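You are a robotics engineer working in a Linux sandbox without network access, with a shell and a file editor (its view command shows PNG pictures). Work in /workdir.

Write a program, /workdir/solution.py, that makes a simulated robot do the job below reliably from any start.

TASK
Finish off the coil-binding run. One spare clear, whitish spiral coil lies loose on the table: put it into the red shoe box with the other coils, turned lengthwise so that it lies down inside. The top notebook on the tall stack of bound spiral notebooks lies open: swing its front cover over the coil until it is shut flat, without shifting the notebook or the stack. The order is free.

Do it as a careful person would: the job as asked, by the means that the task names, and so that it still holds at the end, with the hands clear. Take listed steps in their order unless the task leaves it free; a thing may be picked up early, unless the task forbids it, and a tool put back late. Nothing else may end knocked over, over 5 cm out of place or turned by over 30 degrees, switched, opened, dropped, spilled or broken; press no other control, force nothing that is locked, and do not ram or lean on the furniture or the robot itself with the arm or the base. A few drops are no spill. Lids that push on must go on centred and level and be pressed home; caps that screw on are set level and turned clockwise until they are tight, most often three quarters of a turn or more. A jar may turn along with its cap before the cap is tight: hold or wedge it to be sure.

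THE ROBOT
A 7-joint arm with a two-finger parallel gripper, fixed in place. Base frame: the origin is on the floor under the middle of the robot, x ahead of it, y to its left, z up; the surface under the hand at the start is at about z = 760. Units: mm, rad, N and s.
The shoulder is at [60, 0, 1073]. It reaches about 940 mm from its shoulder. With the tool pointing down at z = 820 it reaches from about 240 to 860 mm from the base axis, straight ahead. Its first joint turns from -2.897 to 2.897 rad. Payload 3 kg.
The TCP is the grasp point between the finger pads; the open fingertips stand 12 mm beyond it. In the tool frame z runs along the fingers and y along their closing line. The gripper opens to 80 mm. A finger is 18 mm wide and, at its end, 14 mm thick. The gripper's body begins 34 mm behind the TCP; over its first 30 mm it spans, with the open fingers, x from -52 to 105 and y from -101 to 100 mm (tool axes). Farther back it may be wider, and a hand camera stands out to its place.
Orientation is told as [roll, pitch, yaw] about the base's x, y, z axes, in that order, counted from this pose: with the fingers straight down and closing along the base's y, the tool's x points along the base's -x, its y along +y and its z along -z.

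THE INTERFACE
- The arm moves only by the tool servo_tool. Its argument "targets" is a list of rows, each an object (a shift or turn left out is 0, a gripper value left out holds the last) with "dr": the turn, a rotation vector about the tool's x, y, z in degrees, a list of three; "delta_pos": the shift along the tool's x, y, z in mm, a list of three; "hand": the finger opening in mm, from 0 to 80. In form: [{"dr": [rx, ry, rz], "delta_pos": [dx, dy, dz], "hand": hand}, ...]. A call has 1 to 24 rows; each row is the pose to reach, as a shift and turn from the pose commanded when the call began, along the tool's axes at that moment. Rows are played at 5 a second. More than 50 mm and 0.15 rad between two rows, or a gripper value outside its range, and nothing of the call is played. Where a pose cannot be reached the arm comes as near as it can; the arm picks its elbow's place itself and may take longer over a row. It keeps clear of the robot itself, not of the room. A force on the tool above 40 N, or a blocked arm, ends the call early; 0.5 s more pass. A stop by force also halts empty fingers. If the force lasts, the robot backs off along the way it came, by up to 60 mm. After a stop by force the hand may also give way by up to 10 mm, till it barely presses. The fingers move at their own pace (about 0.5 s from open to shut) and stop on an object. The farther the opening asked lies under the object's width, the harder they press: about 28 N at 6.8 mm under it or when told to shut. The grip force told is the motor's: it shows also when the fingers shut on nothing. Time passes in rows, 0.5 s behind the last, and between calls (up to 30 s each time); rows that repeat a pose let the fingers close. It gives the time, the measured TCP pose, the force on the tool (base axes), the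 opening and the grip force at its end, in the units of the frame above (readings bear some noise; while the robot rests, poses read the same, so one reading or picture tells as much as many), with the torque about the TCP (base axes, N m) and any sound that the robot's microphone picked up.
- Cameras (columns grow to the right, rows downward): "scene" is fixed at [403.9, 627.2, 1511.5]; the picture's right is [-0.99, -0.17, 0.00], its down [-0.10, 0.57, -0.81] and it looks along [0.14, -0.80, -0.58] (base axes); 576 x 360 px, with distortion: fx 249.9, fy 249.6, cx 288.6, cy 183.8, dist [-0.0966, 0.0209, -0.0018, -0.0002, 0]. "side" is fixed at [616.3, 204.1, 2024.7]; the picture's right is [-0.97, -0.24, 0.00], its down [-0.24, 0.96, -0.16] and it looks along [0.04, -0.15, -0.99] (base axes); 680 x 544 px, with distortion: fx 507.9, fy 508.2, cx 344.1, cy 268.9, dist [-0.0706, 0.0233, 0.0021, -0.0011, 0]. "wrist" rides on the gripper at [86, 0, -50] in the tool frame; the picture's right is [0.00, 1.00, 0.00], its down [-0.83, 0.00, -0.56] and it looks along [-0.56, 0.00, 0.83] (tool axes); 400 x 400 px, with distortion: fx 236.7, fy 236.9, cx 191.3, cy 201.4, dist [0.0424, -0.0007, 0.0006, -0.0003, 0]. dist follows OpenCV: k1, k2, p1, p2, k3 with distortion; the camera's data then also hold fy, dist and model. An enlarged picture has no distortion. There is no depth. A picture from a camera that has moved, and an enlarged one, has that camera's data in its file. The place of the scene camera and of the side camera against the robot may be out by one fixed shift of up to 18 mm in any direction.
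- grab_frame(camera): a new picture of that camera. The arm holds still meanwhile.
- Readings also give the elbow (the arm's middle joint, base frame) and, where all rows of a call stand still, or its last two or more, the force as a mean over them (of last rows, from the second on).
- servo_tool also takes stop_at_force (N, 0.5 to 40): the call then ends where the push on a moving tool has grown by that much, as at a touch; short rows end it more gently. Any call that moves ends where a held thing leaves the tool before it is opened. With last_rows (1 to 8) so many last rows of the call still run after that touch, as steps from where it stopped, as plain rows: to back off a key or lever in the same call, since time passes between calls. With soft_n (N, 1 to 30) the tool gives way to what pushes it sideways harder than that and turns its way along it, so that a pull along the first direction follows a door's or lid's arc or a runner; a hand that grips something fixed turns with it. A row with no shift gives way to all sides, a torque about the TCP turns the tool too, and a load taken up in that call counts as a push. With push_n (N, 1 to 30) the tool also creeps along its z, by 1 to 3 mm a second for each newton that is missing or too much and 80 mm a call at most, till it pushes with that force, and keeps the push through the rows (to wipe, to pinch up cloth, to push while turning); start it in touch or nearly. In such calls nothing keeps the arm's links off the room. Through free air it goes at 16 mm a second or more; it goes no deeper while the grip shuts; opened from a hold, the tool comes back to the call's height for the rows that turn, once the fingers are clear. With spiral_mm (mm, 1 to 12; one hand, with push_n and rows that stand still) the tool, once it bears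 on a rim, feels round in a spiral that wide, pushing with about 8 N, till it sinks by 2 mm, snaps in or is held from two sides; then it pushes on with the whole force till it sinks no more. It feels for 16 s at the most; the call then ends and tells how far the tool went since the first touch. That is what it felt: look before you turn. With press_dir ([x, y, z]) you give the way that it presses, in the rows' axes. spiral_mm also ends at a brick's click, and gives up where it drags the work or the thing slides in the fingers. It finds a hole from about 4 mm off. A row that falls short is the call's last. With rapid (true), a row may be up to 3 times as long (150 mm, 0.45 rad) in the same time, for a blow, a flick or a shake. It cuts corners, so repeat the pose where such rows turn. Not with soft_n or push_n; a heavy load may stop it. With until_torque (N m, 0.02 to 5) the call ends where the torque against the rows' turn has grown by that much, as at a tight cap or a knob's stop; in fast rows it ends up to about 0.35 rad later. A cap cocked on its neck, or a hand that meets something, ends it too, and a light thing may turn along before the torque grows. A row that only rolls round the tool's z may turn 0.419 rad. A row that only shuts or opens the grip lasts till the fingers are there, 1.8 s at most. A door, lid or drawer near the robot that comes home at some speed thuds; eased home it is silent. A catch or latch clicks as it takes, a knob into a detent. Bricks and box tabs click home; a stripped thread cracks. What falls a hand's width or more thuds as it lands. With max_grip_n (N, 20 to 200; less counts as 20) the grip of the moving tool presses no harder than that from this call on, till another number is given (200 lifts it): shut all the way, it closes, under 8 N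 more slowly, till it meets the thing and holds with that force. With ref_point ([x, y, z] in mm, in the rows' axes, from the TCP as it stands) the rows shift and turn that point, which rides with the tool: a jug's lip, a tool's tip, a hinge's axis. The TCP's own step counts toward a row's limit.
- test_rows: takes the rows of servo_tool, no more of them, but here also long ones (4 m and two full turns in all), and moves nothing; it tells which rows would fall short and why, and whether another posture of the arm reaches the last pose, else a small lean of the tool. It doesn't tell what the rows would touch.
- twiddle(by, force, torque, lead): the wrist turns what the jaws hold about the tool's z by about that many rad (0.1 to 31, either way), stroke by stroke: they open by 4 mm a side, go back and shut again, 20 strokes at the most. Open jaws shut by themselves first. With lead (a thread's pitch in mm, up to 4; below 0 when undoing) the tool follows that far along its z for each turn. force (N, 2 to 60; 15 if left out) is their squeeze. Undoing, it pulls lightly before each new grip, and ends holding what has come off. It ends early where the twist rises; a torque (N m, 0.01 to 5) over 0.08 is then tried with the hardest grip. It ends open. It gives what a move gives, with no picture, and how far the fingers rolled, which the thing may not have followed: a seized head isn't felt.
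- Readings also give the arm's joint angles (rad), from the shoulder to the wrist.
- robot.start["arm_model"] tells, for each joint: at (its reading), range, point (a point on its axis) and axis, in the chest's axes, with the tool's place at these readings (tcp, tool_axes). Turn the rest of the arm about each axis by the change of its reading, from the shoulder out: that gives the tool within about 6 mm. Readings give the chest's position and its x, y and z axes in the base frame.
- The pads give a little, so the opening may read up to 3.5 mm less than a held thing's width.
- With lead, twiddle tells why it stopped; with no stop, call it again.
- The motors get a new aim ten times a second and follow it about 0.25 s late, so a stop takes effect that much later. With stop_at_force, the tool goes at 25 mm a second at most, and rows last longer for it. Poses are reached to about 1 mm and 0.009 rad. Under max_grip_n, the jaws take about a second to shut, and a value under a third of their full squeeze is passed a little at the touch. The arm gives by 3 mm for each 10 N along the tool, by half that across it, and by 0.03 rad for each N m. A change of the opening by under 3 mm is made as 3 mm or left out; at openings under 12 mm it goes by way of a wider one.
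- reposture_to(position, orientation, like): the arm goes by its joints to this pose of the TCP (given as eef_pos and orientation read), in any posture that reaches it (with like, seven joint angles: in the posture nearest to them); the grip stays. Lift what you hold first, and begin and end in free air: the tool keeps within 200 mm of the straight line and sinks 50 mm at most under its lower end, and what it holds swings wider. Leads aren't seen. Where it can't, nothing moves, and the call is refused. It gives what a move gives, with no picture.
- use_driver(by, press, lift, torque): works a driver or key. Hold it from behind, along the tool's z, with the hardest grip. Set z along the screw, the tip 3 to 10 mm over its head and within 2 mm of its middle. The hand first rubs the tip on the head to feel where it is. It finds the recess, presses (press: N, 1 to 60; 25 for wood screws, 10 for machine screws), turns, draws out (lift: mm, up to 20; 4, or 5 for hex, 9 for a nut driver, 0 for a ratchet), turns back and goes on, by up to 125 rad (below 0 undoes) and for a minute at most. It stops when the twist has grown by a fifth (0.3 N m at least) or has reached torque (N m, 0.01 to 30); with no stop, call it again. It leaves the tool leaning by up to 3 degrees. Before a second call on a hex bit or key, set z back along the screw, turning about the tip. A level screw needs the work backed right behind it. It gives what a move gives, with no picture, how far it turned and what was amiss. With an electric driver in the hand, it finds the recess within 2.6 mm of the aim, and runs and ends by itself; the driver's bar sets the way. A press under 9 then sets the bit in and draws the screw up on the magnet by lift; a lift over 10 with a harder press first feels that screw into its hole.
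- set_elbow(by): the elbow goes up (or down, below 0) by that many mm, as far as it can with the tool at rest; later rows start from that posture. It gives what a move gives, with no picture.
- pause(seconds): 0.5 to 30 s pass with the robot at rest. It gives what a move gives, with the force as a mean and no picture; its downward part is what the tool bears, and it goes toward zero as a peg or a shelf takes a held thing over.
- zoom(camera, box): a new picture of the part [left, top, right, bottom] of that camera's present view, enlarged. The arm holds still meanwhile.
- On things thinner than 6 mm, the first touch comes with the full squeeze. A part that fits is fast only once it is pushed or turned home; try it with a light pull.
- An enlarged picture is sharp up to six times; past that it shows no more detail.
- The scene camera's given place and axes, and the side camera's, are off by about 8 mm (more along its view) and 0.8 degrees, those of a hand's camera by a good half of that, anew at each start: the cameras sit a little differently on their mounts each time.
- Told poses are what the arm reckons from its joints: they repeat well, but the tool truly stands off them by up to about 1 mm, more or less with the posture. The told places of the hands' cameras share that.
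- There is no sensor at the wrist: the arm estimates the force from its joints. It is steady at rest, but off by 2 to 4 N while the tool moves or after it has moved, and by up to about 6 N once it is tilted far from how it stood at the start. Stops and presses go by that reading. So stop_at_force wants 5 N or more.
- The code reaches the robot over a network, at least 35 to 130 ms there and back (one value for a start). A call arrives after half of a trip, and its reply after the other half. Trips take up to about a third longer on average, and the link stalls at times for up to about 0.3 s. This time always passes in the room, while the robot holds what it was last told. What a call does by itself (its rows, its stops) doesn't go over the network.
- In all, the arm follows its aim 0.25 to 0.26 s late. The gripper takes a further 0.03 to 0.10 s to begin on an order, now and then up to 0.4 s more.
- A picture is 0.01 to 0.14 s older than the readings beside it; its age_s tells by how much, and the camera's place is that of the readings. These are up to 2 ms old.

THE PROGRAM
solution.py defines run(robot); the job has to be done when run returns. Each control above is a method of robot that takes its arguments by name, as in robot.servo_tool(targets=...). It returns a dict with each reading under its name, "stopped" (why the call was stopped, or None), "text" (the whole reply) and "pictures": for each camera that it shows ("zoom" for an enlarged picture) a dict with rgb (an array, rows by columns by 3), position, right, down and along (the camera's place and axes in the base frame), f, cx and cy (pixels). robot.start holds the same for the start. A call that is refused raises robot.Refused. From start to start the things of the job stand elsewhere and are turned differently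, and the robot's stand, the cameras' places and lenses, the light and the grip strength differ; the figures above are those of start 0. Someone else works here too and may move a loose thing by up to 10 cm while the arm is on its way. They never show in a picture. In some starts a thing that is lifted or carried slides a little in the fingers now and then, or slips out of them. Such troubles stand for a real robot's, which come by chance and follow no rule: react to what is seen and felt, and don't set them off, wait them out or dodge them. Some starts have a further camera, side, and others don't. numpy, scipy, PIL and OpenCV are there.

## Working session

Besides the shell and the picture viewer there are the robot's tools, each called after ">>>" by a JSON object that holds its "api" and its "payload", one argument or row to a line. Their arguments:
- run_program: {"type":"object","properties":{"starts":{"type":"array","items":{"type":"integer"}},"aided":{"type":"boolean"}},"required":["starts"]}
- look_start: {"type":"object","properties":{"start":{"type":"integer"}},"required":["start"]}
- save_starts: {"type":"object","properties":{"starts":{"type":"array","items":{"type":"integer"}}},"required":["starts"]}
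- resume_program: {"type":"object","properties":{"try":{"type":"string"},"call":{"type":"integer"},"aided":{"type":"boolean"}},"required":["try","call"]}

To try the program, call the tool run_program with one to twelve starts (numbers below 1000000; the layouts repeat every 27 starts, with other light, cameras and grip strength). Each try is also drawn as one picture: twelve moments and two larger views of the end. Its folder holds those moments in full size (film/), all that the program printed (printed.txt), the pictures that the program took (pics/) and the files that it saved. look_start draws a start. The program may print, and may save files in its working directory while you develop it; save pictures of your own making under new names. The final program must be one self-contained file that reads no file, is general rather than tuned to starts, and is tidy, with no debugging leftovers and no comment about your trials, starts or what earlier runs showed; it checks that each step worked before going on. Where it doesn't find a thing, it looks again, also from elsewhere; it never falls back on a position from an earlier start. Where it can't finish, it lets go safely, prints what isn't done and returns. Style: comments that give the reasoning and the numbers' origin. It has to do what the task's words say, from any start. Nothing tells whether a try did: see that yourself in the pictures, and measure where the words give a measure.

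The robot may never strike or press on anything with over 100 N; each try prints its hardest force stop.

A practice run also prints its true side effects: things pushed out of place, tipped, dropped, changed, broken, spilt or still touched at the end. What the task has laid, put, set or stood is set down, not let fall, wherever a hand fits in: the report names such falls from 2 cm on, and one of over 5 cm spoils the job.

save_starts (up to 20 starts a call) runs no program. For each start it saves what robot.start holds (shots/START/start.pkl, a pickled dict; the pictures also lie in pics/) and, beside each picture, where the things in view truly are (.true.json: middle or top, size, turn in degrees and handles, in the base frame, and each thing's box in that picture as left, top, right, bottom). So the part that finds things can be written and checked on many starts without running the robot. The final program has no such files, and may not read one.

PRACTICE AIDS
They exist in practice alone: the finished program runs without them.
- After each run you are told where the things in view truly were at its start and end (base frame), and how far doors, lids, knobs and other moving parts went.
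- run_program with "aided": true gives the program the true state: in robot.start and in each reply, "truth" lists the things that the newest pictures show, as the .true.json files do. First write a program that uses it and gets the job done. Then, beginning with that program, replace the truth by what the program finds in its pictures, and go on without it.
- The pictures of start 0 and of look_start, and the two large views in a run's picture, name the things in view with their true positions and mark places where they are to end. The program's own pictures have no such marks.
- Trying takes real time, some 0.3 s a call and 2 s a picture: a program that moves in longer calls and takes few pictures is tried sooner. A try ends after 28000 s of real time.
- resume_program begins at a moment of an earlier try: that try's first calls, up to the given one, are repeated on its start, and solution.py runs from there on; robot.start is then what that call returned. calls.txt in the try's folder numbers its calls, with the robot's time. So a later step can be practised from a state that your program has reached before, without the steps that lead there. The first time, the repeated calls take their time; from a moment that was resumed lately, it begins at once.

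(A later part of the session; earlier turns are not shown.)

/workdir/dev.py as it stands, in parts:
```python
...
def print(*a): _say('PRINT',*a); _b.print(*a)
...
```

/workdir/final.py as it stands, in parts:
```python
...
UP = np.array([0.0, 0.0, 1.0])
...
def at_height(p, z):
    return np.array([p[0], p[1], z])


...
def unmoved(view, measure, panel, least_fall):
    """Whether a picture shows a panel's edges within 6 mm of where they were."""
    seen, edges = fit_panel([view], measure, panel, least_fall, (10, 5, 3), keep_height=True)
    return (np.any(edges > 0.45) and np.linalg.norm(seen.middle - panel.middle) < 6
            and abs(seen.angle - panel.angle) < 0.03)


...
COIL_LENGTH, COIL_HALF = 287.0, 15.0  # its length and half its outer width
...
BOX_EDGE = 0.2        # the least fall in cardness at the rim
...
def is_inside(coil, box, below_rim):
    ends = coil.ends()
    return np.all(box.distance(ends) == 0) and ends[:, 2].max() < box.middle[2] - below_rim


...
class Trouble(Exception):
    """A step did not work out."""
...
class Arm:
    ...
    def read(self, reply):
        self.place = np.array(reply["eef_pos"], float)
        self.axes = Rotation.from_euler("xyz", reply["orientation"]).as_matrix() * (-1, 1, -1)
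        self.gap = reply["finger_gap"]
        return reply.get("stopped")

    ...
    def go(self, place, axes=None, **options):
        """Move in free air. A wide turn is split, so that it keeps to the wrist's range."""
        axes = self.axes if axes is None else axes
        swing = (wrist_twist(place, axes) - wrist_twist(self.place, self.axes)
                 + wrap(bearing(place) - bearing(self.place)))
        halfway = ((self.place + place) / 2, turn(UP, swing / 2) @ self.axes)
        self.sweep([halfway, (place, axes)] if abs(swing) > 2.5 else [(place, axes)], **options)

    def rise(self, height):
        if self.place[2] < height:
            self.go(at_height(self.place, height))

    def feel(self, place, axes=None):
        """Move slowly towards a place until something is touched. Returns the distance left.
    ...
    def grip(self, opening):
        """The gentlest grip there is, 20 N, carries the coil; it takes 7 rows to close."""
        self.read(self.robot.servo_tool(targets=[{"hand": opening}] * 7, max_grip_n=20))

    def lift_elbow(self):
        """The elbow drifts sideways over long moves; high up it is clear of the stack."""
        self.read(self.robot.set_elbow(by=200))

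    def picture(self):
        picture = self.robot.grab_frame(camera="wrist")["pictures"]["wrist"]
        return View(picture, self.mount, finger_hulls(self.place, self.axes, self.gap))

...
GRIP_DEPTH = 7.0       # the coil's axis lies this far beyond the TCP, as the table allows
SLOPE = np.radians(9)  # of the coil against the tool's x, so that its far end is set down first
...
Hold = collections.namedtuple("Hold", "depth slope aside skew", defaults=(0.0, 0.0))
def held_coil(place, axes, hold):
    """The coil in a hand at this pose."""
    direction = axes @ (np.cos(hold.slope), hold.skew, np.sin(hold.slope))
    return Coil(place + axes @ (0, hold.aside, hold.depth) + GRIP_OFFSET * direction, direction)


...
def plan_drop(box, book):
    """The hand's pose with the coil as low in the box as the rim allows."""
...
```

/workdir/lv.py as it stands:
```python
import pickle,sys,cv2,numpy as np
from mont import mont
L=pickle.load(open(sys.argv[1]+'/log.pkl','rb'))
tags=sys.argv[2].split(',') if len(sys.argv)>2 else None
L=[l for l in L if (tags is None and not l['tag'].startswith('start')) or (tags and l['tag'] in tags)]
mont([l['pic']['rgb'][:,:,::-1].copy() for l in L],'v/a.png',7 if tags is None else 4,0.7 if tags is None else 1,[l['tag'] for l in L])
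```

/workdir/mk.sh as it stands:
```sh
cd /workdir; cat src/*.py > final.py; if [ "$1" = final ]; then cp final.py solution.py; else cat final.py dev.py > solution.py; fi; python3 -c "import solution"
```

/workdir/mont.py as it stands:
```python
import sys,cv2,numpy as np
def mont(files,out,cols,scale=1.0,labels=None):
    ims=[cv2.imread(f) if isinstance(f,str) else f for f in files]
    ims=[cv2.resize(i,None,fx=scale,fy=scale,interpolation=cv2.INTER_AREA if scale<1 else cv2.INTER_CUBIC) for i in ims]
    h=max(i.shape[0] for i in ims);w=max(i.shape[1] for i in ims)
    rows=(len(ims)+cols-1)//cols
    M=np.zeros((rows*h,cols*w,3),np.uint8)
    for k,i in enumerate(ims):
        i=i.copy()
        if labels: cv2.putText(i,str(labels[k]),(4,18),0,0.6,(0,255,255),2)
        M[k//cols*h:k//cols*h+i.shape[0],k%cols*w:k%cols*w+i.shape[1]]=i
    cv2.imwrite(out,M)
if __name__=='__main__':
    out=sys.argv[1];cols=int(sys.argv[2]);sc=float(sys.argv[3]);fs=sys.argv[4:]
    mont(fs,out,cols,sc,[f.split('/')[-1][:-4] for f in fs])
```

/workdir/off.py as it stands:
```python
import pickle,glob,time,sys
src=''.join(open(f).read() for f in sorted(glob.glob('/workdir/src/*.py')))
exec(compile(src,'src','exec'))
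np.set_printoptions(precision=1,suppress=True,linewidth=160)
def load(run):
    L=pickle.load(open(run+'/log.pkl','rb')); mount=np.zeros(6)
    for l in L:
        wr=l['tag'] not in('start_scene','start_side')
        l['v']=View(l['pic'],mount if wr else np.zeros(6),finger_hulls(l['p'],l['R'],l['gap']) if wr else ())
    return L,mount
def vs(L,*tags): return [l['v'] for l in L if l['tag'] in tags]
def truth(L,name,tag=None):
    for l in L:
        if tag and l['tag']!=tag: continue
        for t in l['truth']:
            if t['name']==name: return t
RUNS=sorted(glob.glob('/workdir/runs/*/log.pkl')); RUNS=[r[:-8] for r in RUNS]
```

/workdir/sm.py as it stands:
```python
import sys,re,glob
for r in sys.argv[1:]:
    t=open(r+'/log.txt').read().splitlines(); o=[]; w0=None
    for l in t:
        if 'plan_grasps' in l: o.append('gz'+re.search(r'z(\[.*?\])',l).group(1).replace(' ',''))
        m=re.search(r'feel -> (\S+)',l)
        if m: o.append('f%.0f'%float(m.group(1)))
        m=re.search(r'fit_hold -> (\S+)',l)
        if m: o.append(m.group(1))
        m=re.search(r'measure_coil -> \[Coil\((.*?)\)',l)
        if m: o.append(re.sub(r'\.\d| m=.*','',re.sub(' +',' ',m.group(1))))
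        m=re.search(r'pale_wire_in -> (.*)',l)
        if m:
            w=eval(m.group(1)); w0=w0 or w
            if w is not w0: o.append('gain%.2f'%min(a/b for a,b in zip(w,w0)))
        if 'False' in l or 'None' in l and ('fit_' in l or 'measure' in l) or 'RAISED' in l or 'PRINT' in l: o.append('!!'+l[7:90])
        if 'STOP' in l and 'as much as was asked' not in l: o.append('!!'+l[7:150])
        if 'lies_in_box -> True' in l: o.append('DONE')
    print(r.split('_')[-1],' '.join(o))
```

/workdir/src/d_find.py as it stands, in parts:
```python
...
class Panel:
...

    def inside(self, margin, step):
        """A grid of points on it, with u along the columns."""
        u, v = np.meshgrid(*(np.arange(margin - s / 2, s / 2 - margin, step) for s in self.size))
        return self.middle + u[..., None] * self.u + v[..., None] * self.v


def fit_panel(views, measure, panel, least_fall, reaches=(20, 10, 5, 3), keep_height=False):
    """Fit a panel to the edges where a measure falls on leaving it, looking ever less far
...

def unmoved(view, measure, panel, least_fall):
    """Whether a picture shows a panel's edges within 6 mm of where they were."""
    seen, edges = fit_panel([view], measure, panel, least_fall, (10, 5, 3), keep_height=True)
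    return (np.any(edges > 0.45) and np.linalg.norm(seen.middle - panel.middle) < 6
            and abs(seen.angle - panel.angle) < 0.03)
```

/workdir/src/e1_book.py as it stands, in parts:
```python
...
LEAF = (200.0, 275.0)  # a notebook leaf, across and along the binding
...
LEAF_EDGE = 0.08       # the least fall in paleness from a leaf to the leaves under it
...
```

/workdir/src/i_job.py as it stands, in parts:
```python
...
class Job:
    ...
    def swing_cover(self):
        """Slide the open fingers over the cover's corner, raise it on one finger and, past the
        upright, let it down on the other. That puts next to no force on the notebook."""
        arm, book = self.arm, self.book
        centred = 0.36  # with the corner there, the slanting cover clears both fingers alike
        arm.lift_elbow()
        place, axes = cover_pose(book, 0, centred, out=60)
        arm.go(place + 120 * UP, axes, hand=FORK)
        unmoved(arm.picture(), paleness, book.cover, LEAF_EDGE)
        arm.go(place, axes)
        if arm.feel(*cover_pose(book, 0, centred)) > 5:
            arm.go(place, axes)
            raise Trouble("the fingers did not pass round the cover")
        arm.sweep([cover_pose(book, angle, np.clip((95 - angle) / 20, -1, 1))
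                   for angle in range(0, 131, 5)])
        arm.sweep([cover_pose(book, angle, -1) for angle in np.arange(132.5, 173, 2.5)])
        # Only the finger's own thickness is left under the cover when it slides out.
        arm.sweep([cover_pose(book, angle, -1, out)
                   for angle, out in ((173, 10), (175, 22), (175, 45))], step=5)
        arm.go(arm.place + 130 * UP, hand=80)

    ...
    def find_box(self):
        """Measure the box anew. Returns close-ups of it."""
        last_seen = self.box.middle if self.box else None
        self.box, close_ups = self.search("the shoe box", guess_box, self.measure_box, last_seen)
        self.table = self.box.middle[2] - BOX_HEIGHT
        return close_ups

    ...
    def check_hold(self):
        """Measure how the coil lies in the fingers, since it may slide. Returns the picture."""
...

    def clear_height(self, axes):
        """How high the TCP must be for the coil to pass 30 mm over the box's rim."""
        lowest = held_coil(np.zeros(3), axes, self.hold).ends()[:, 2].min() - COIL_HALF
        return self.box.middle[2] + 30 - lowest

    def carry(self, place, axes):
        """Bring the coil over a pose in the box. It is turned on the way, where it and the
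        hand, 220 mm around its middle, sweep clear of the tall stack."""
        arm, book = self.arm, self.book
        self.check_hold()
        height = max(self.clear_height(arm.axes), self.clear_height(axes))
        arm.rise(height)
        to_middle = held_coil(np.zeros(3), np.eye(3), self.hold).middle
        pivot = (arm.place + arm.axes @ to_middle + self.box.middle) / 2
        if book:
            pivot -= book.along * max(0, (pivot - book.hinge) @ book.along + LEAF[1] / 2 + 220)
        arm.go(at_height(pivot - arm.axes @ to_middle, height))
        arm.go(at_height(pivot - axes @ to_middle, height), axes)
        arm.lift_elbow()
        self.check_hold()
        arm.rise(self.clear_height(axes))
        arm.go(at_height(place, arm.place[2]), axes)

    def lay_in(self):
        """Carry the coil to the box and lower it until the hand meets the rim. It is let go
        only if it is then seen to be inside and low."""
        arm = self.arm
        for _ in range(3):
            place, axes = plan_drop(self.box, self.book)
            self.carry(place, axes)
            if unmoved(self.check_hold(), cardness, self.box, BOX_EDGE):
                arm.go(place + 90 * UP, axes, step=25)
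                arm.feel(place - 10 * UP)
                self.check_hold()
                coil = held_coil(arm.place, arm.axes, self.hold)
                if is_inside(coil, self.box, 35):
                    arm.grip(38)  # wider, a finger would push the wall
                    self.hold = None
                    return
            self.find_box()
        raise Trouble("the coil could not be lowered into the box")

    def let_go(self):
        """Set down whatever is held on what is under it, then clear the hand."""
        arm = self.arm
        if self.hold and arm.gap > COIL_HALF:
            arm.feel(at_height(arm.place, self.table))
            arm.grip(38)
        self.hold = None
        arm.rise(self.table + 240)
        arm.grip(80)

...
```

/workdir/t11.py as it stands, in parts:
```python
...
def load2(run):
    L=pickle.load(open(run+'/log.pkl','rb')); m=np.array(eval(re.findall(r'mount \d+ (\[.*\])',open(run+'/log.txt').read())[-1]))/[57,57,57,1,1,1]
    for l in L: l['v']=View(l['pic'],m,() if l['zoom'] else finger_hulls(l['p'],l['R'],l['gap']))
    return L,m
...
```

```bash
cd /workdir && python3 sm.py runs/015_*; cat runs/015_start66/log.txt | grep -v 'fit_coil\|  truth' | awk '$1>88' | cut -c1-215; python3 lv.py runs/015_start66 check_hold,measure_box
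```

```text
start64 f0 [635 238 774] 89° el 0 gz[0.22,-0.16,-0.96] f1 f5 H(6,9°,-0,0°) H(7,9°,0,0°) H(3,11°,1,-1°) f11 H(7,8°,0,-0°) gain1.72 DONE
start65 f1 [635 338. 773] 89° el 0 gz[0.22,-0.16,-0.96] f1 f5 H(6,9°,0,0°) H(6,9°,0,0°) H(6,10°,0,-1°) f10 H(7,8°,0,-0°) gain1.84 DONE
start66 f1 [ 691 -279 774. ] 44° el 0 gz[0.04,-0.27,-0.96] f1 f4 H(5,9°,0,0°) H(4,24°,2,0°) H(8,22°,3,-0°) !!unmoved -> False H(6,27°,1,1°) H(6,27°,1,1°) H(7,29°,1,1°) f30 H(7,12°,1,1°) H(4,13°,2,1°) H(6,12°,2,1°) H(7,12°,2,1°) f7 H(6,4°,2,2°) gain1.39 DONE
start67 f1 [636 340 773] 89° el 0 gz[0.22,-0.16,-0.96] f0 f5 H(7,10°,-1,0°) H(6,10°,-1,0°) H(8,9°,0,0°) f9 H(7,8°,0,1°) gain1.79 DONE
start68 f0 [635 288 773] 89° el 0 gz[0.22,-0.16,-0.96] f1 f4 H(6,9°,1,0°) H(5,12°,2,1°) H(10,7°,2,1°) f11 H(7,8°,2,1°) gain1.36 DONE
start69 f1 [636 338 773] 89° el 0 gz[0.22,-0.16,-0.96] f1 f5 H(6,10°,-0,0°) H(7,9°,-1,-0°) H(7,9°,-0,0°) f9 H(7,8°,-1,-1°) gain1.53 DONE
  89.6    STOP ['pick'] [763.9, -208.0, 781.0] stopped in row 2: the force on the tool changed by as much as was asked; the commanded pose now lies on the row's line, as far along as the tool got [1.1, 1.3, -0.4]
  89.6       . servo_tool ['pick'] [763.9, -208.0, 781.0] q [-0.26, 0.92, 0.01, 1.45, -0.41, 0.69, -0.7] gap 42.0 el [352.0, -77.0, 1198.2]
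  90.7    STOP ['pick'] [763.9, -208.0, 781.0] stopped in row 1: the force on the tool changed by as much as was asked; the commanded pose now lies on the row's line, as far along as the tool got [1.1, 0.9, -0.3]
  90.7       . servo_tool ['pick'] [763.9, -208.0, 781.0] q [-0.26, 0.92, 0.01, 1.45, -0.41, 0.69, -0.7] gap 42.0 el [352.0, -77.0, 1198.2]
  90.7 feel -> 4.31
  91.5       . servo_tool ['pick'] [763.6, -207.0, 781.9] q [-0.26, 0.92, 0.01, 1.46, -0.41, 0.69, -0.7] gap 42.0 el [351.0, -76.9, 1199.1]
  93.9       . servo_tool ['pick'] [763.6, -207.1, 781.9] q [-0.26, 0.92, 0.01, 1.46, -0.41, 0.69, -0.7] gap 28.7 el [351.0, -76.9, 1199.1]
  95.3       . servo_tool ['pick'] [761.8, -196.4, 820.2] q [-0.25, 0.83, 0.02, 1.51, -0.4, 0.73, -0.7] gap 28.7 el [340.1, -70.0, 1225.1]
  95.3 pick -> True
  95.3 plan_drop -> [[ 411.5 -366.2  815.2], R(x[-0.95, -0.3, -0.0] z[-0.12, 0.37, -0.92])]
  95.3 fit_hold -> H(5,9°,0,0°)
  97.6       . servo_tool ['carry'] [761.8, -196.0, 958.3] q [-0.26, 0.62, 0.05, 1.5, -0.35, 0.94, -0.78] gap 28.7 el [301.9, -61.0, 1282.9]
  99.5       . servo_tool ['carry'] [537.3, -234.0, 957.8] q [-0.39, 0.06, -0.03, 2.36, -0.4, 0.61, -0.86] gap 28.7 el [152.1, -41.0, 1384.1]
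 101.7       . servo_tool ['carry'] [563.4, -282.6, 957.5] q [-0.56, 0.39, -0.03, 1.8, 0.26, 1.28, -1.02] gap 28.7 el [224.9, -105.8, 1333.9]
 102.6       . set_elbow ['carry'] [563.5, -282.5, 957.7] q [-0.56, 0.39, -0.03, 1.8, 0.26, 1.28, -1.02] gap 28.7 el [224.9, -105.8, 1333.9]
 102.6 fit_hold -> H(4,24°,2,0°)
 104.2       . servo_tool ['carry'] [563.7, -282.4, 1009.6] q [-0.56, 0.33, -0.03, 1.75, 0.26, 1.39, -0.99] gap 28.7 el [212.0, -98.8, 1344.9]
 105.8       . servo_tool ['carry'] [411.3, -365.6, 1009.6] q [-0.71, 0.16, -0.16, 1.99, 0.18, 1.37, -1.25] gap 28.7 el [151.0, -94.9, 1372.2]
 105.8 fit_hold -> H(8,22°,3,-0°)
 105.8 fit_panel -> [Panel([ 341.3 -435.6  872. ] 18.3°), [0.86, 0.0, nan, nan]]
 105.8 unmoved -> False
 107.6       . servo_tool ['look_down_at'] [410.9, -365.6, 1059.7] q [-0.71, 0.11, -0.17, 1.92, 0.17, 1.49, -1.23] gap 28.7 el [140.1, -86.0, 1378.0]
 110.9       . servo_tool ['look_from'] [300.6, -519.8, 1202.2] q [-0.89, 0.36, -0.43, 1.23, 0.29, 1.97, -0.07] gap 28.7 el [148.9, -163.2, 1341.0]
 113.5       . servo_tool ['look_from'] [438.1, -413.4, 1196.4] q [-0.52, 0.26, -0.21, 1.41, -0.29, 1.85, -0.53] gap 28.7 el [188.1, -94.0, 1358.2]
 113.5 mount 17 [-0.16, -0.0, 0.05, 0.46, -2.22, 4.54]
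 113.5 guess_box -> [G(0.50 [ 327.8 -394.1  872. ] 20°), G(0.13 [ 477.8 -658.1  872. ] 56°), G(0.09 [ 513.8 -388.1  872. ] 164°)]
 113.5 fit_panel -> [Panel([ 327.6 -394.9  873.7] 18.5°), [0.93, 0.91, 0.96, 0.88]]
 113.5 fit_panel -> [Panel([ 328.  -394.6  872. ] 18.6°), [0.93, 0.89, 0.94, 0.89]]
 113.5 fit_box -> Panel([ 328.  -394.6  872. ] 18.6°)
 113.5 plan_drop -> [[ 405.6 -323.4  815.2], R(x[-0.92, -0.38, -0.0] z[-0.15, 0.36, -0.92])]
 113.5 fit_hold -> H(6,27°,1,1°)
 118.0       . servo_tool ['carry'] [435.0, -416.0, 1021.6] q [-0.53, 0.3, -0.22, 1.78, -0.27, 1.44, -0.43] gap 28.7 el [199.0, -102.1, 1350.2]
 120.2       . servo_tool ['carry'] [423.8, -379.0, 1020.7] q [-0.7, 0.21, -0.16, 1.89, 0.16, 1.43, -1.31] gap 28.7 el [162.0, -104.1, 1365.1]
 121.1       . set_elbow ['carry'] [423.9, -379.1, 1020.9] q [-0.7, 0.21, -0.16, 1.89, 0.15, 1.43, -1.31] gap 28.7 el [162.0, -104.1, 1365.1]
 121.1 fit_hold -> H(6,27°,1,1°)
 122.6       . servo_tool ['carry'] [423.3, -379.4, 1022.7] q [-0.7, 0.21, -0.16, 1.89, 0.15, 1.44, -1.31] gap 28.7 el [162.0, -104.1, 1365.1]
 123.7       . servo_tool ['carry'] [406.1, -323.2, 1022.3] q [-0.67, 0.05, -0.14, 2.09, 0.15, 1.38, -1.26] gap 28.7 el [129.9, -70.1, 1384.0]
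 123.7 fit_hold -> H(7,29°,1,1°)
 123.7 fit_panel -> [Panel([ 327.5 -393.5  872. ] 18.6°), [1.0, 0.91, nan, nan]]
 123.7 unmoved -> True
 126.0       . servo_tool ['lay_in'] [405.1, -323.6, 905.7] q [-0.66, 0.22, -0.14, 2.2, 0.19, 1.11, -1.32] gap 28.7 el [170.9, -101.9, 1363.0]
 129.8    STOP ['lay_in'] [405.1, -323.5, 836.6] stopped in row 3: the force on the tool changed by as much as was asked; the commanded pose now lies on the row's line, as far along as the tool got [1.3, 2.0, 1.6]
 129.8       . servo_tool ['lay_in'] [405.1, -323.5, 836.6] q [-0.72, 0.36, -0.08, 2.21, 0.21, 0.96, -1.35] gap 28.7 el [197.9, -130.0, 1339.2]
 130.8    STOP ['lay_in'] [405.4, -323.0, 835.4] stopped in row 1: the force on the tool changed by as much as was asked; the commanded pose now lies on the row's line, as far along as the tool got [1.5, 1.5, -0.5]
 130.8       . servo_tool ['lay_in'] [405.4, -323.0, 835.4] q [-0.72, 0.37, -0.08, 2.21, 0.21, 0.96, -1.35] gap 28.7 el [199.3, -130.1, 1337.9]
 130.8 feel -> 30.18
 130.8 fit_hold -> H(7,12°,1,1°)
 133.3       . servo_tool ['look_down_at'] [405.6, -323.3, 1060.2] q [-0.7, 0.02, -0.11, 2.04, 0.14, 1.47, -1.25] gap 28.7 el [120.2, -63.1, 1387.9]
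 136.5       . servo_tool ['look_from'] [305.7, -484.7, 1202.6] q [-0.87, 0.24, -0.35, 1.4, 0.23, 1.92, -0.04] gap 28.7 el [134.0, -131.8, 1361.9]
 139.1       . servo_tool ['look_from'] [436.8, -373.6, 1197.4] q [-0.55, 0.14, -0.11, 1.55, -0.31, 1.82, -0.49] gap 28.7 el [163.0, -73.0, 1373.9]
 139.1 guess_box -> [G(0.49 [ 328.  -388.6  872. ] 20°), G(0.10 [ 184.  -448.6  872. ] 28°), G(0.10 [ 442.  -562.6  872. ] 104°)]
 139.1 fit_panel -> [Panel([ 325.3 -392.3  872.5] 18.4°), [0.9, 0.81, 0.84, 0.81]]
 139.1 fit_panel -> [Panel([ 325.5 -392.4  872. ] 18.3°), [0.9, 0.81, 0.84, 0.82]]
 139.1 fit_box -> Panel([ 325.5 -392.4  872. ] 18.3°)
 139.1 plan_drop -> [[ 403.3 -321.5  815.2], R(x[-0.92, -0.38, -0.0] z[-0.15, 0.36, -0.92])]
 139.1 fit_hold -> H(4,13°,2,1°)
 142.0       . servo_tool ['carry'] [430.1, -393.4, 967.8] q [-0.57, 0.3, -0.14, 1.93, -0.31, 1.29, -0.38] gap 28.7 el [197.0, -101.9, 1351.2]
 144.2       . servo_tool ['carry'] [428.2, -347.3, 968.4] q [-0.75, 0.21, -0.06, 2.02, 0.16, 1.29, -1.28] gap 28.7 el [164.0, -104.0, 1364.1]
 145.1       . set_elbow ['carry'] [428.1, -347.5, 968.4] q [-0.75, 0.21, -0.06, 2.03, 0.16, 1.29, -1.28] gap 28.7 el [164.0, -104.0, 1364.1]
 145.1 fit_hold -> H(6,12°,2,1°)
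 146.5       . servo_tool ['carry'] [402.5, -321.2, 968.1] q [-0.74, 0.11, -0.07, 2.17, 0.16, 1.25, -1.28] gap 28.7 el [143.1, -83.1, 1378.1]
 146.5 fit_hold -> H(7,12°,2,1°)
 146.5 fit_panel -> [Panel([ 325.9 -390.5  872. ] 18.2°), [0.95, 0.78, nan, nan]]
 146.5 unmoved -> True
 148.5       . servo_tool ['lay_in'] [403.4, -321.4, 905.5] q [-0.74, 0.22, -0.07, 2.2, 0.18, 1.1, -1.31] gap 28.7 el [167.0, -104.1, 1363.0]
 152.9    STOP ['lay_in'] [404.5, -322.2, 821.8] stopped in row 3: the force on the tool changed by as much as was asked; the commanded pose now lies on the row's line, as far along as the tool got [-0.7, 1.1, 0.2]
 152.9       . servo_tool ['lay_in'] [404.5, -322.2, 821.8] q [-0.79, 0.39, -0.0, 2.21, 0.19, 0.92, -1.33] gap 28.7 el [197.8, -140.0, 1333.2]
 154.3    STOP ['lay_in'] [403.4, -321.7, 812.8] stopped in row 1: the force on the tool changed by as much as was asked; the commanded pose now lies on the row's line, as far along as the tool got [1.3, 0.6, -0.6]
 154.3       . servo_tool ['lay_in'] [403.4, -321.7, 812.8] q [-0.8, 0.41, -0.0, 2.21, 0.2, 0.91, -1.34] gap 28.7 el [201.9, -144.8, 1329.2]
 155.3    STOP ['lay_in'] [403.5, -321.9, 812.7] stopped in row 1: the force on the tool changed by as much as was asked; the commanded pose now lies on the row's line, as far along as the tool got [1.1, 0.5, -0.4]
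 155.3       . servo_tool ['lay_in'] [403.5, -321.9, 812.7] q [-0.8, 0.42, -0.0, 2.21, 0.2, 0.91, -1.34] gap 28.7 el [201.9, -144.8, 1329.2]
 155.3 feel -> 7.49
 155.3 fit_hold -> H(6,4°,2,2°)
 158.2       . servo_tool ['lay_in'] [403.6, -321.9, 812.9] q [-0.79, 0.42, -0.0, 2.2, 0.19, 0.91, -1.33] gap 37.8 el [202.9, -144.9, 1328.9]
 158.2 lay_in -> None
 159.8       . servo_tool ['let_go'] [402.6, -320.4, 999.8] q [-0.78, 0.07, -0.03, 2.13, 0.15, 1.33, -1.26] gap 37.8 el [132.9, -74.8, 1382.0]
 161.9       . servo_tool ['let_go'] [402.7, -320.6, 1000.0] q [-0.78, 0.07, -0.03, 2.13, 0.15, 1.33, -1.26] gap 80.1 el [132.9, -74.8, 1382.0]
 161.9 let_go -> None
 162.9       . servo_tool ['look_down_at'] [403.1, -321.3, 1059.9] q [-0.77, 0.01, -0.04, 2.04, 0.14, 1.47, -1.24] gap 80.1 el [119.2, -62.1, 1388.2]
 166.2       . servo_tool ['look_from'] [301.8, -482.4, 1202.0] q [-0.93, 0.21, -0.28, 1.43, 0.22, 1.9, -0.04] gap 80.1 el [127.0, -129.9, 1364.9]
 169.6       . servo_tool ['look_from'] [434.1, -372.0, 1196.0] q [-0.61, 0.13, -0.04, 1.56, -0.32, 1.82, -0.48] gap 80.1 el [160.1, -74.2, 1374.9]
 169.6 guess_box -> [G(0.61 [ 325.5 -392.4  872. ] 20°), G(0.10 [ 181.5 -452.4  872. ] 24°), G(0.10 [ 553.5 -644.4  872. ] 140°)]
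 169.6 fit_panel -> [Panel([ 324.2 -391.4  873.7] 19.9°), [1.0, 1.0, 1.0, 1.0]]
 169.6 fit_panel -> [Panel([ 324.2 -391.4  872. ] 19.8°), [1.0, 1.0, 1.0, 1.0]]
 169.6 fit_box -> Panel([ 324.2 -391.4  872. ] 19.8°)
 169.6 pale_wire_in -> [18.5, 20.040000915527344, 19.290000915527344, 17.829999923706055]
 169.6 pale_coils -> [Coil([ 313.2 -350.3  777.2] 18.2° el -0.3 m=0.23), Coil([ 342.9 -459.5  775.5] 17.8° el 0.0 m=0.21)]
 169.6 lies_in_box -> True
```

View /workdir/v/a.png

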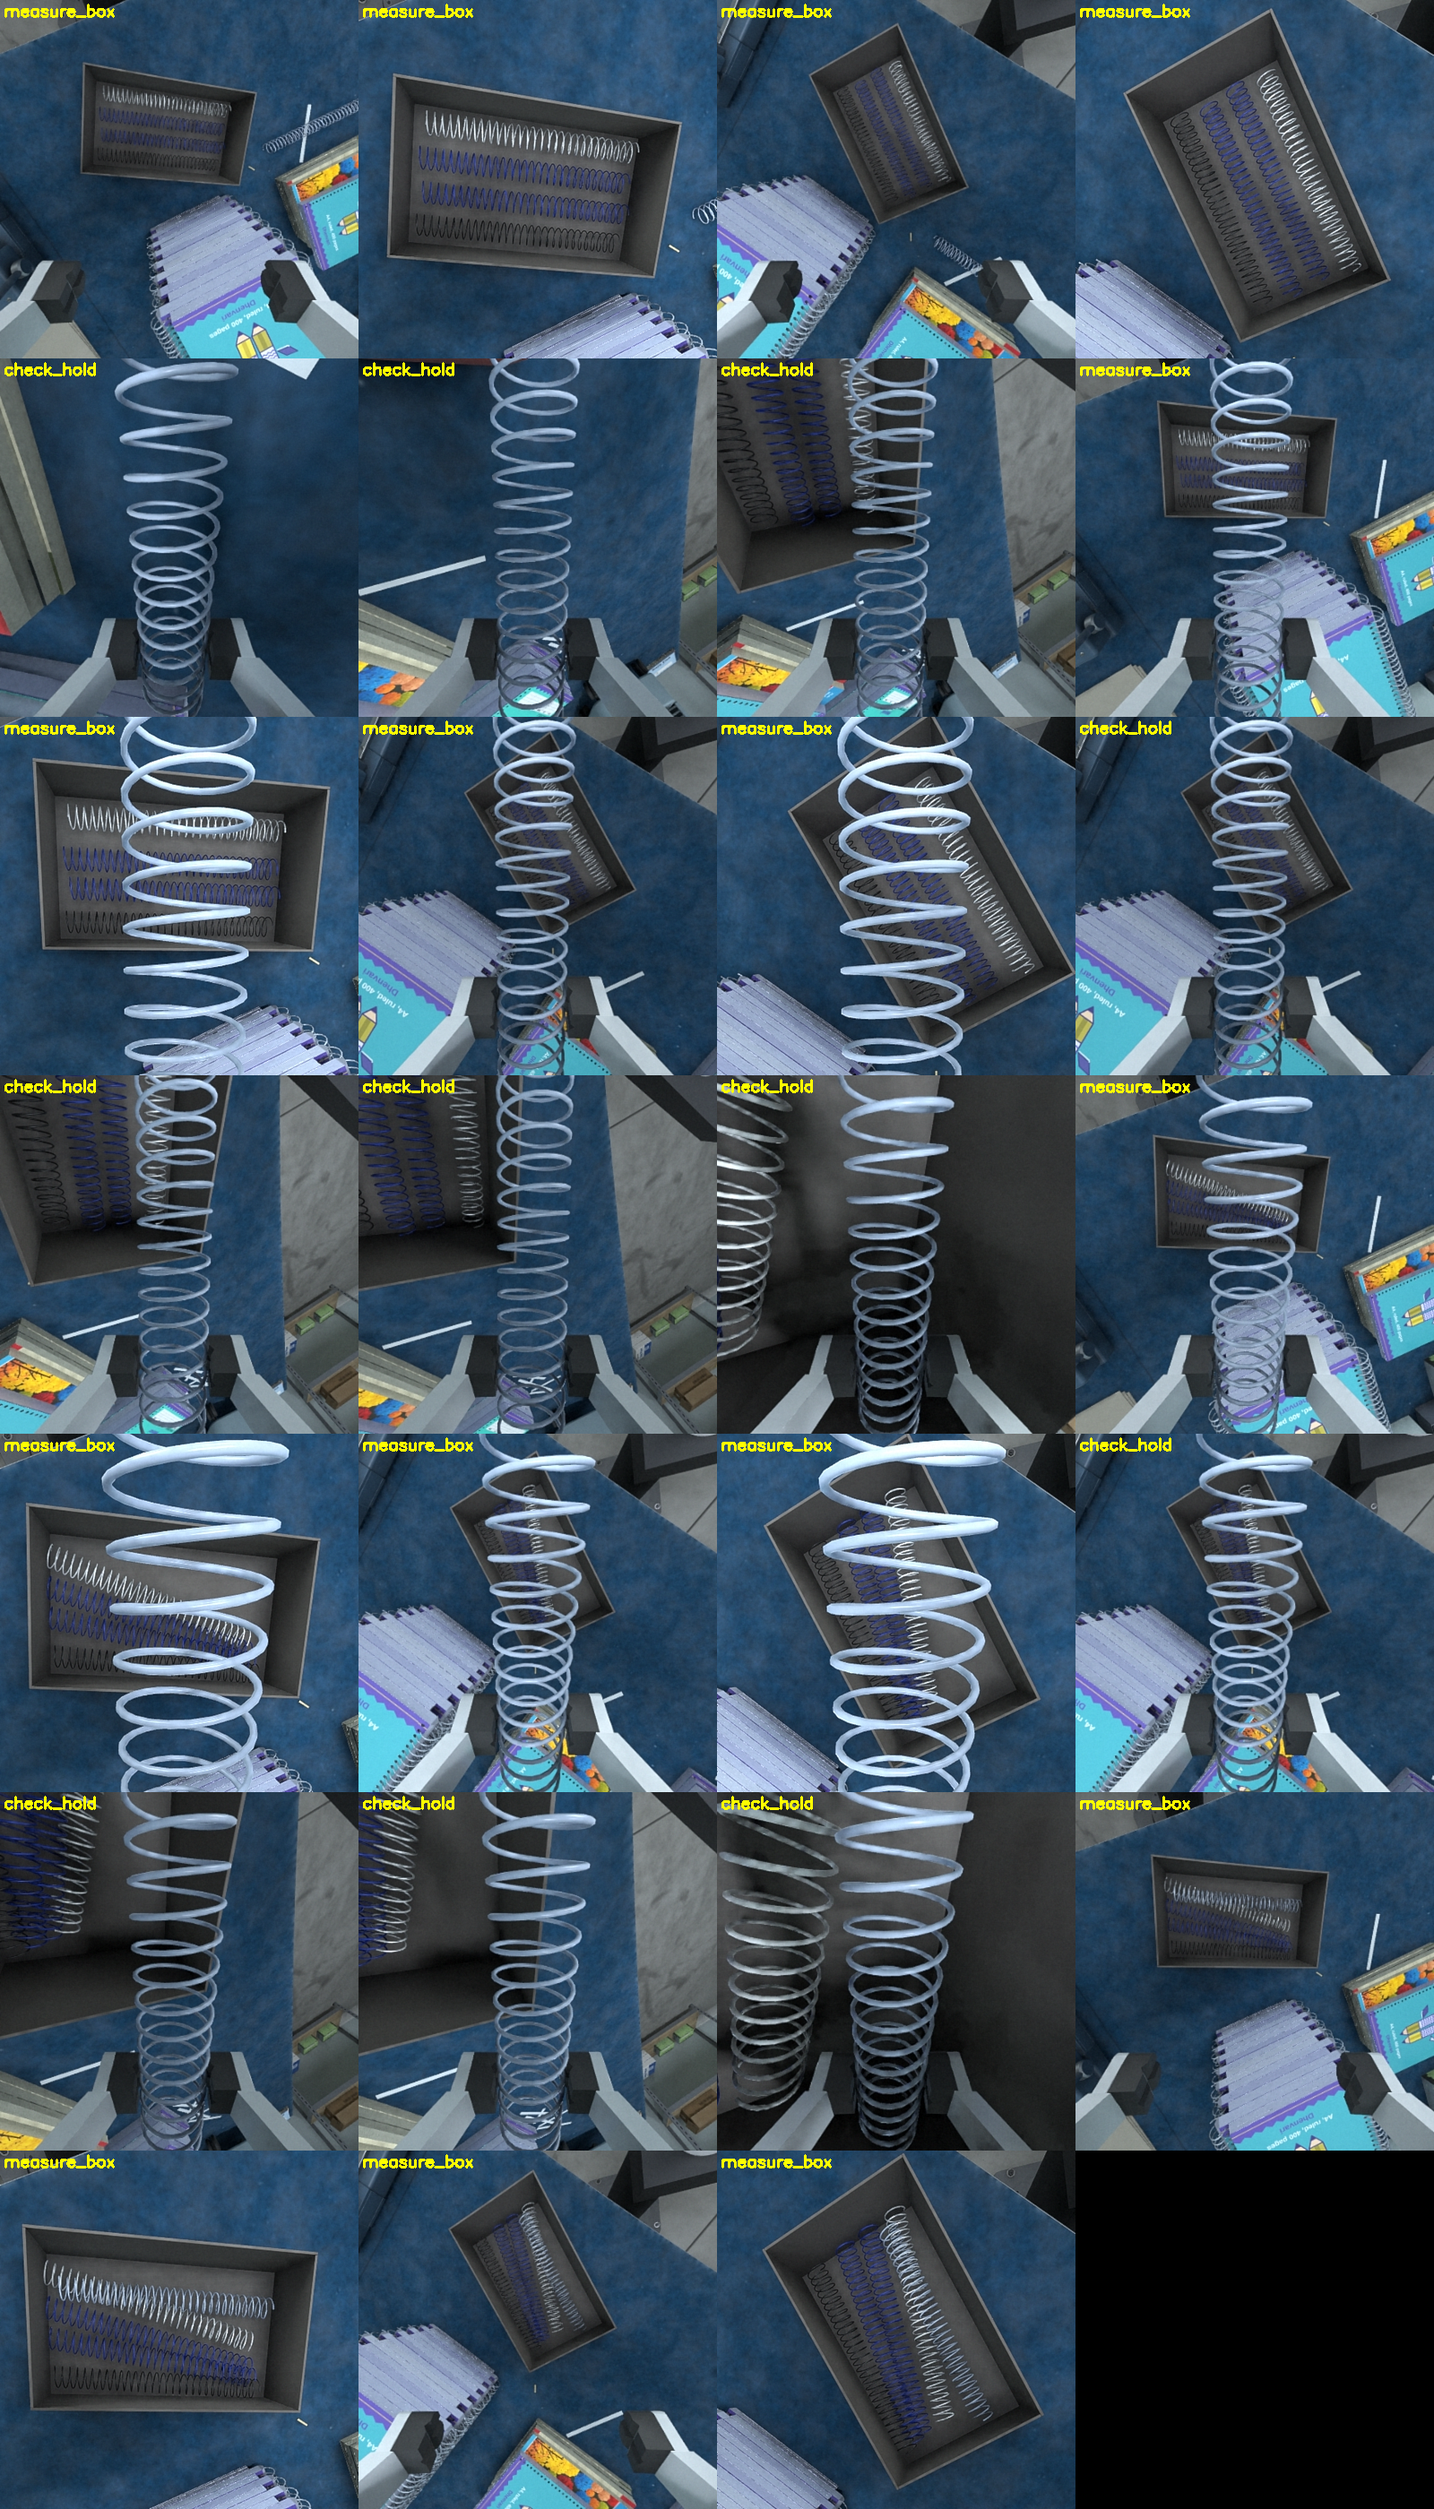

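```bash
cd /workdir && python3 - <<'EOF'
s=open('src/i_job.py').read()
i=s.index('    def clear_height'); j=s.index('    def let_go')
s=s[:i]+'''    def clear_height(self, axes):
        """How high the TCP must be for the coil to pass 110 mm over the box's rim. Its far end
        then stays clear even if it sags by another 20 degrees on the way."""
        lowest = held_coil(np.zeros(3), axes, self.hold).ends()[:, 2].min() - COIL_HALF
        return self.box.middle[2] + 110 - lowest

    def carry(self, place, axes):
        """Bring the coil over a pose in the box. It is turned on the way, where it and the
        hand, 220 mm around its middle, sweep clear of the tall stack."""
        arm, book = self.arm, self.book
        to_middle = held_coil(np.zeros(3), np.eye(3), self.hold).middle
        pivot = (arm.place + arm.axes @ to_middle + self.box.middle) / 2
        if book:
            pivot -= book.along * max(0, (pivot - book.hinge) @ book.along + LEAF[1] / 2 + 220)
        for stop, stop_axes in ((arm.place, arm.axes), (pivot - arm.axes @ to_middle, arm.axes),
                                (pivot - axes @ to_middle, axes), (place, axes)):
            self.check_hold()
            height = max(self.clear_height(arm.axes), self.clear_height(axes))
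            arm.rise(height - 20)
            arm.go(at_height(stop, height), stop_axes)
        arm.lift_elbow()

    def lower(self, place, axes):
        """Lower the coil until the hand meets the box's rim. One that sags is stood on its far
        end first and turned back about that end, which would else plough through the others."""
        def set_off():
            ends = [held_coil(place, axes, Hold(GRIP_DEPTH, slope)).ends()[1]
                    for slope in (SLOPE, max(self.hold.slope, SLOPE))]
            return ends[0] - ends[1]

        self.arm.go(place + set_off() + 90 * UP, axes, step=25)
        self.check_hold()
        for stop in (place + set_off() + 10 * UP, place + 10 * UP, place - 10 * UP):
            if self.arm.feel(stop) > 5:
                break

    def lay_in(self):
        """Bring the coil into the box. It is let go only once it is seen to be inside and low."""
        arm = self.arm
        for _ in range(3):
            place, axes = plan_drop(self.box, self.book)
            self.carry(place, axes)
            if unmoved(self.check_hold(), cardness, self.box, BOX_EDGE):
                self.lower(place, axes)
                self.check_hold()
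                if is_inside(held_coil(arm.place, arm.axes, self.hold), self.box, 35):
                    arm.grip(38)  # wider, a finger would push the wall
                    self.hold = None
                    return
            self.find_box()
        raise Trouble("the coil could not be lowered into the box")

'''+s[j:]
open('src/i_job.py','w').write(s)
EOF
sh mk.sh; grep -h -A0 'unmoved' runs/015_*/log.txt | head -0; for r in runs/015_*; do grep -B1 unmoved $r/log.txt | head -2 | tr '\n' ' '; grep 'fit_notebook' $r/log.txt; done; cat > t22.py <<'EOF'
from t11 import *
from mont import mont
I=[]
for r in sorted(glob.glob('runs/015_*'))[:4]:
    L,m=load2(r); I.append(vs(L,'swing_cover')[0].rgb[...,::-1].copy())
mont(I,'v/a.png',4,0.8,['']*4)
EOF
python3 t22.py
```

```text
  30.2 fit_panel -> [Panel([ 851.7   48.2 1011.4] 88.9°), [1.0, 1.0, 0.18, 0.0]]   30.2 unmoved -> True   25.2 fit_notebook -> Book([ 848.8  -55.8 1019.4] -1.0°)
  29.5 fit_panel -> [Panel([ 851.6  150.7 1014.5] 88.8°), [1.0, 1.0, 0.89, 0.76]]   29.5 unmoved -> True   24.0 fit_notebook -> Book([ 850.4   43.8 1022.5] -1.1°)
  30.6 fit_panel -> [Panel([ 710.2 -567.1 1012.2] 43.9°), [1.0, 1.0, 0.86, 1.0]]   30.6 unmoved -> True   25.0 fit_notebook -> Book([ 633.8 -638.6 1020.2] -46.1°)
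  29.1 fit_panel -> [Panel([ 850.5  151.6 1014.4] 88.9°), [1.0, 1.0, 0.73, 0.65]]   29.1 unmoved -> True   23.6 fit_notebook -> Book([ 851.    44.7 1022.4] -1.1°)
  27.0 fit_panel -> [Panel([ 850.8  101.1 1014.2] 88.7°), [1.0, 1.0, 0.86, 0.92]]   27.0 unmoved -> True   22.1 fit_notebook -> Book([ 850.2   -4.8 1022.2] -1.1°)
  26.4 fit_panel -> [Panel([ 852.2  150.8 1012.3] 88.8°), [1.0, 1.0, 0.73, 0.46]]   26.4 unmoved -> True   21.5 fit_notebook -> Book([ 850.7   45.  1020.3] -1.0°)
```

View /workdir/v/a.png

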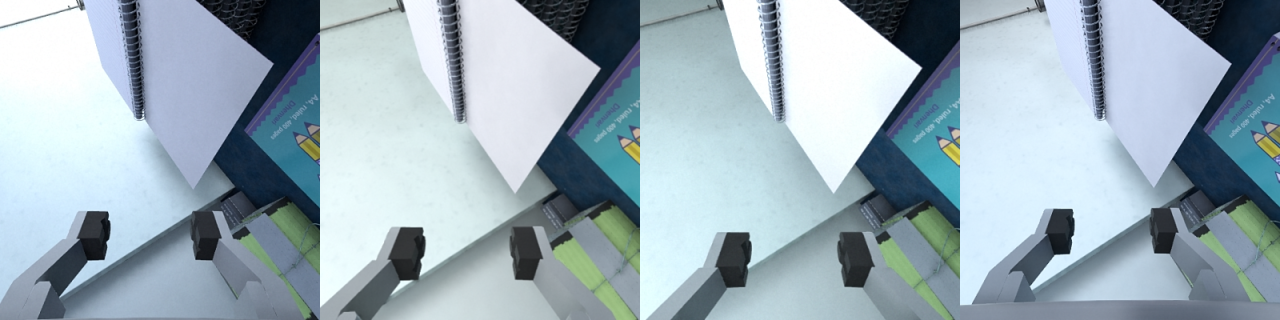

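```bash
cd /workdir && grep -h -B1 'unmoved' runs/01[1235]_*/log.txt | grep fit_panel | grep ' 872\. ' | sed 's/.*°), //' | python3 -c "
import sys,numpy as np
nan=np.nan
E=np.array([eval(l.strip()[:-1]) for l in sys.stdin]); E=np.nan_to_num(E,nan=-1)
a=np.maximum(E[:,0],E[:,2]); b=np.maximum(E[:,1],E[:,3]); print(len(E)); print(np.sort(a)); print(np.sort(b))"
```

```text
32
[0.21 0.6  0.67 0.72 0.73 0.75 0.75 0.77 0.78 0.81 0.82 0.82 0.86 0.88
 0.88 0.89 0.9  0.9  0.91 0.93 0.94 0.94 0.95 1.   1.   1.   1.   1.
 1.   1.   1.   1.  ]
[0.   0.45 0.71 0.72 0.74 0.76 0.78 0.78 0.78 0.79 0.81 0.81 0.81 0.82
 0.84 0.84 0.85 0.85 0.87 0.88 0.88 0.88 0.88 0.9  0.9  0.91 0.91 0.97
 0.97 0.97 1.   1.  ]
```

```bash
cd /workdir && python3 - <<'EOF'
s=open('src/d_find.py').read()
i=s.index('def unmoved')
s=s[:i]+'''def unmoved(view, measure, panel, least_fall, slack):
    """Whether a picture shows edges of a panel, both ways, about where they were."""
    seen, edges = fit_panel([view], measure, panel, least_fall, (10, 5, 3), keep_height=True)
    return np.all((edges > 0.4).reshape(2, 2).any(0)) and seen.near(panel, slack)


'''
s=s.replace('''    def inside(self, margin, step):''','''    def near(self, other, slack):
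        """Whether another lies in the same place, out to 200 mm from its middle."""
        turned = 200 * abs(self.u @ other.v)
        return max(np.linalg.norm(self.middle - other.middle), turned) < slack

    def inside(self, margin, step):''')
open('src/d_find.py','w').write(s)
s=open('src/i_job.py').read()
s=s.replace('''        unmoved(arm.picture(), paleness, book.cover, LEAF_EDGE)
''','''        if not unmoved(arm.picture(), paleness, book.cover, LEAF_EDGE, slack=12):
            raise Trouble("it is not where it was seen")
''')
s=s.replace('''        arm = self.arm
        for _ in range(3):
            place, axes = plan_drop(self.box, self.book)
            self.carry(place, axes)
            if unmoved(self.check_hold(), cardness, self.box, BOX_EDGE):
''','''        arm, confirmed = self.arm, False
        for _ in range(3):
            box = self.box
            place, axes = plan_drop(box, self.book)
            self.carry(place, axes)
            if unmoved(self.check_hold(), cardness, box, BOX_EDGE, slack=6) or confirmed:
''').replace('''                if is_inside(held_coil(arm.place, arm.axes, self.hold), self.box, 35):''','''                if is_inside(held_coil(arm.place, arm.axes, self.hold), box, 35):''').replace('''            self.find_box()
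        raise Trouble("the coil could''','''            self.find_box()
            confirmed = self.box.near(box, 6)  # then it was only hard to see from the last pose
        raise Trouble("the coil could''')
open('src/i_job.py','w').write(s)
EOF
sh mk.sh
```

```text
(no output)
```

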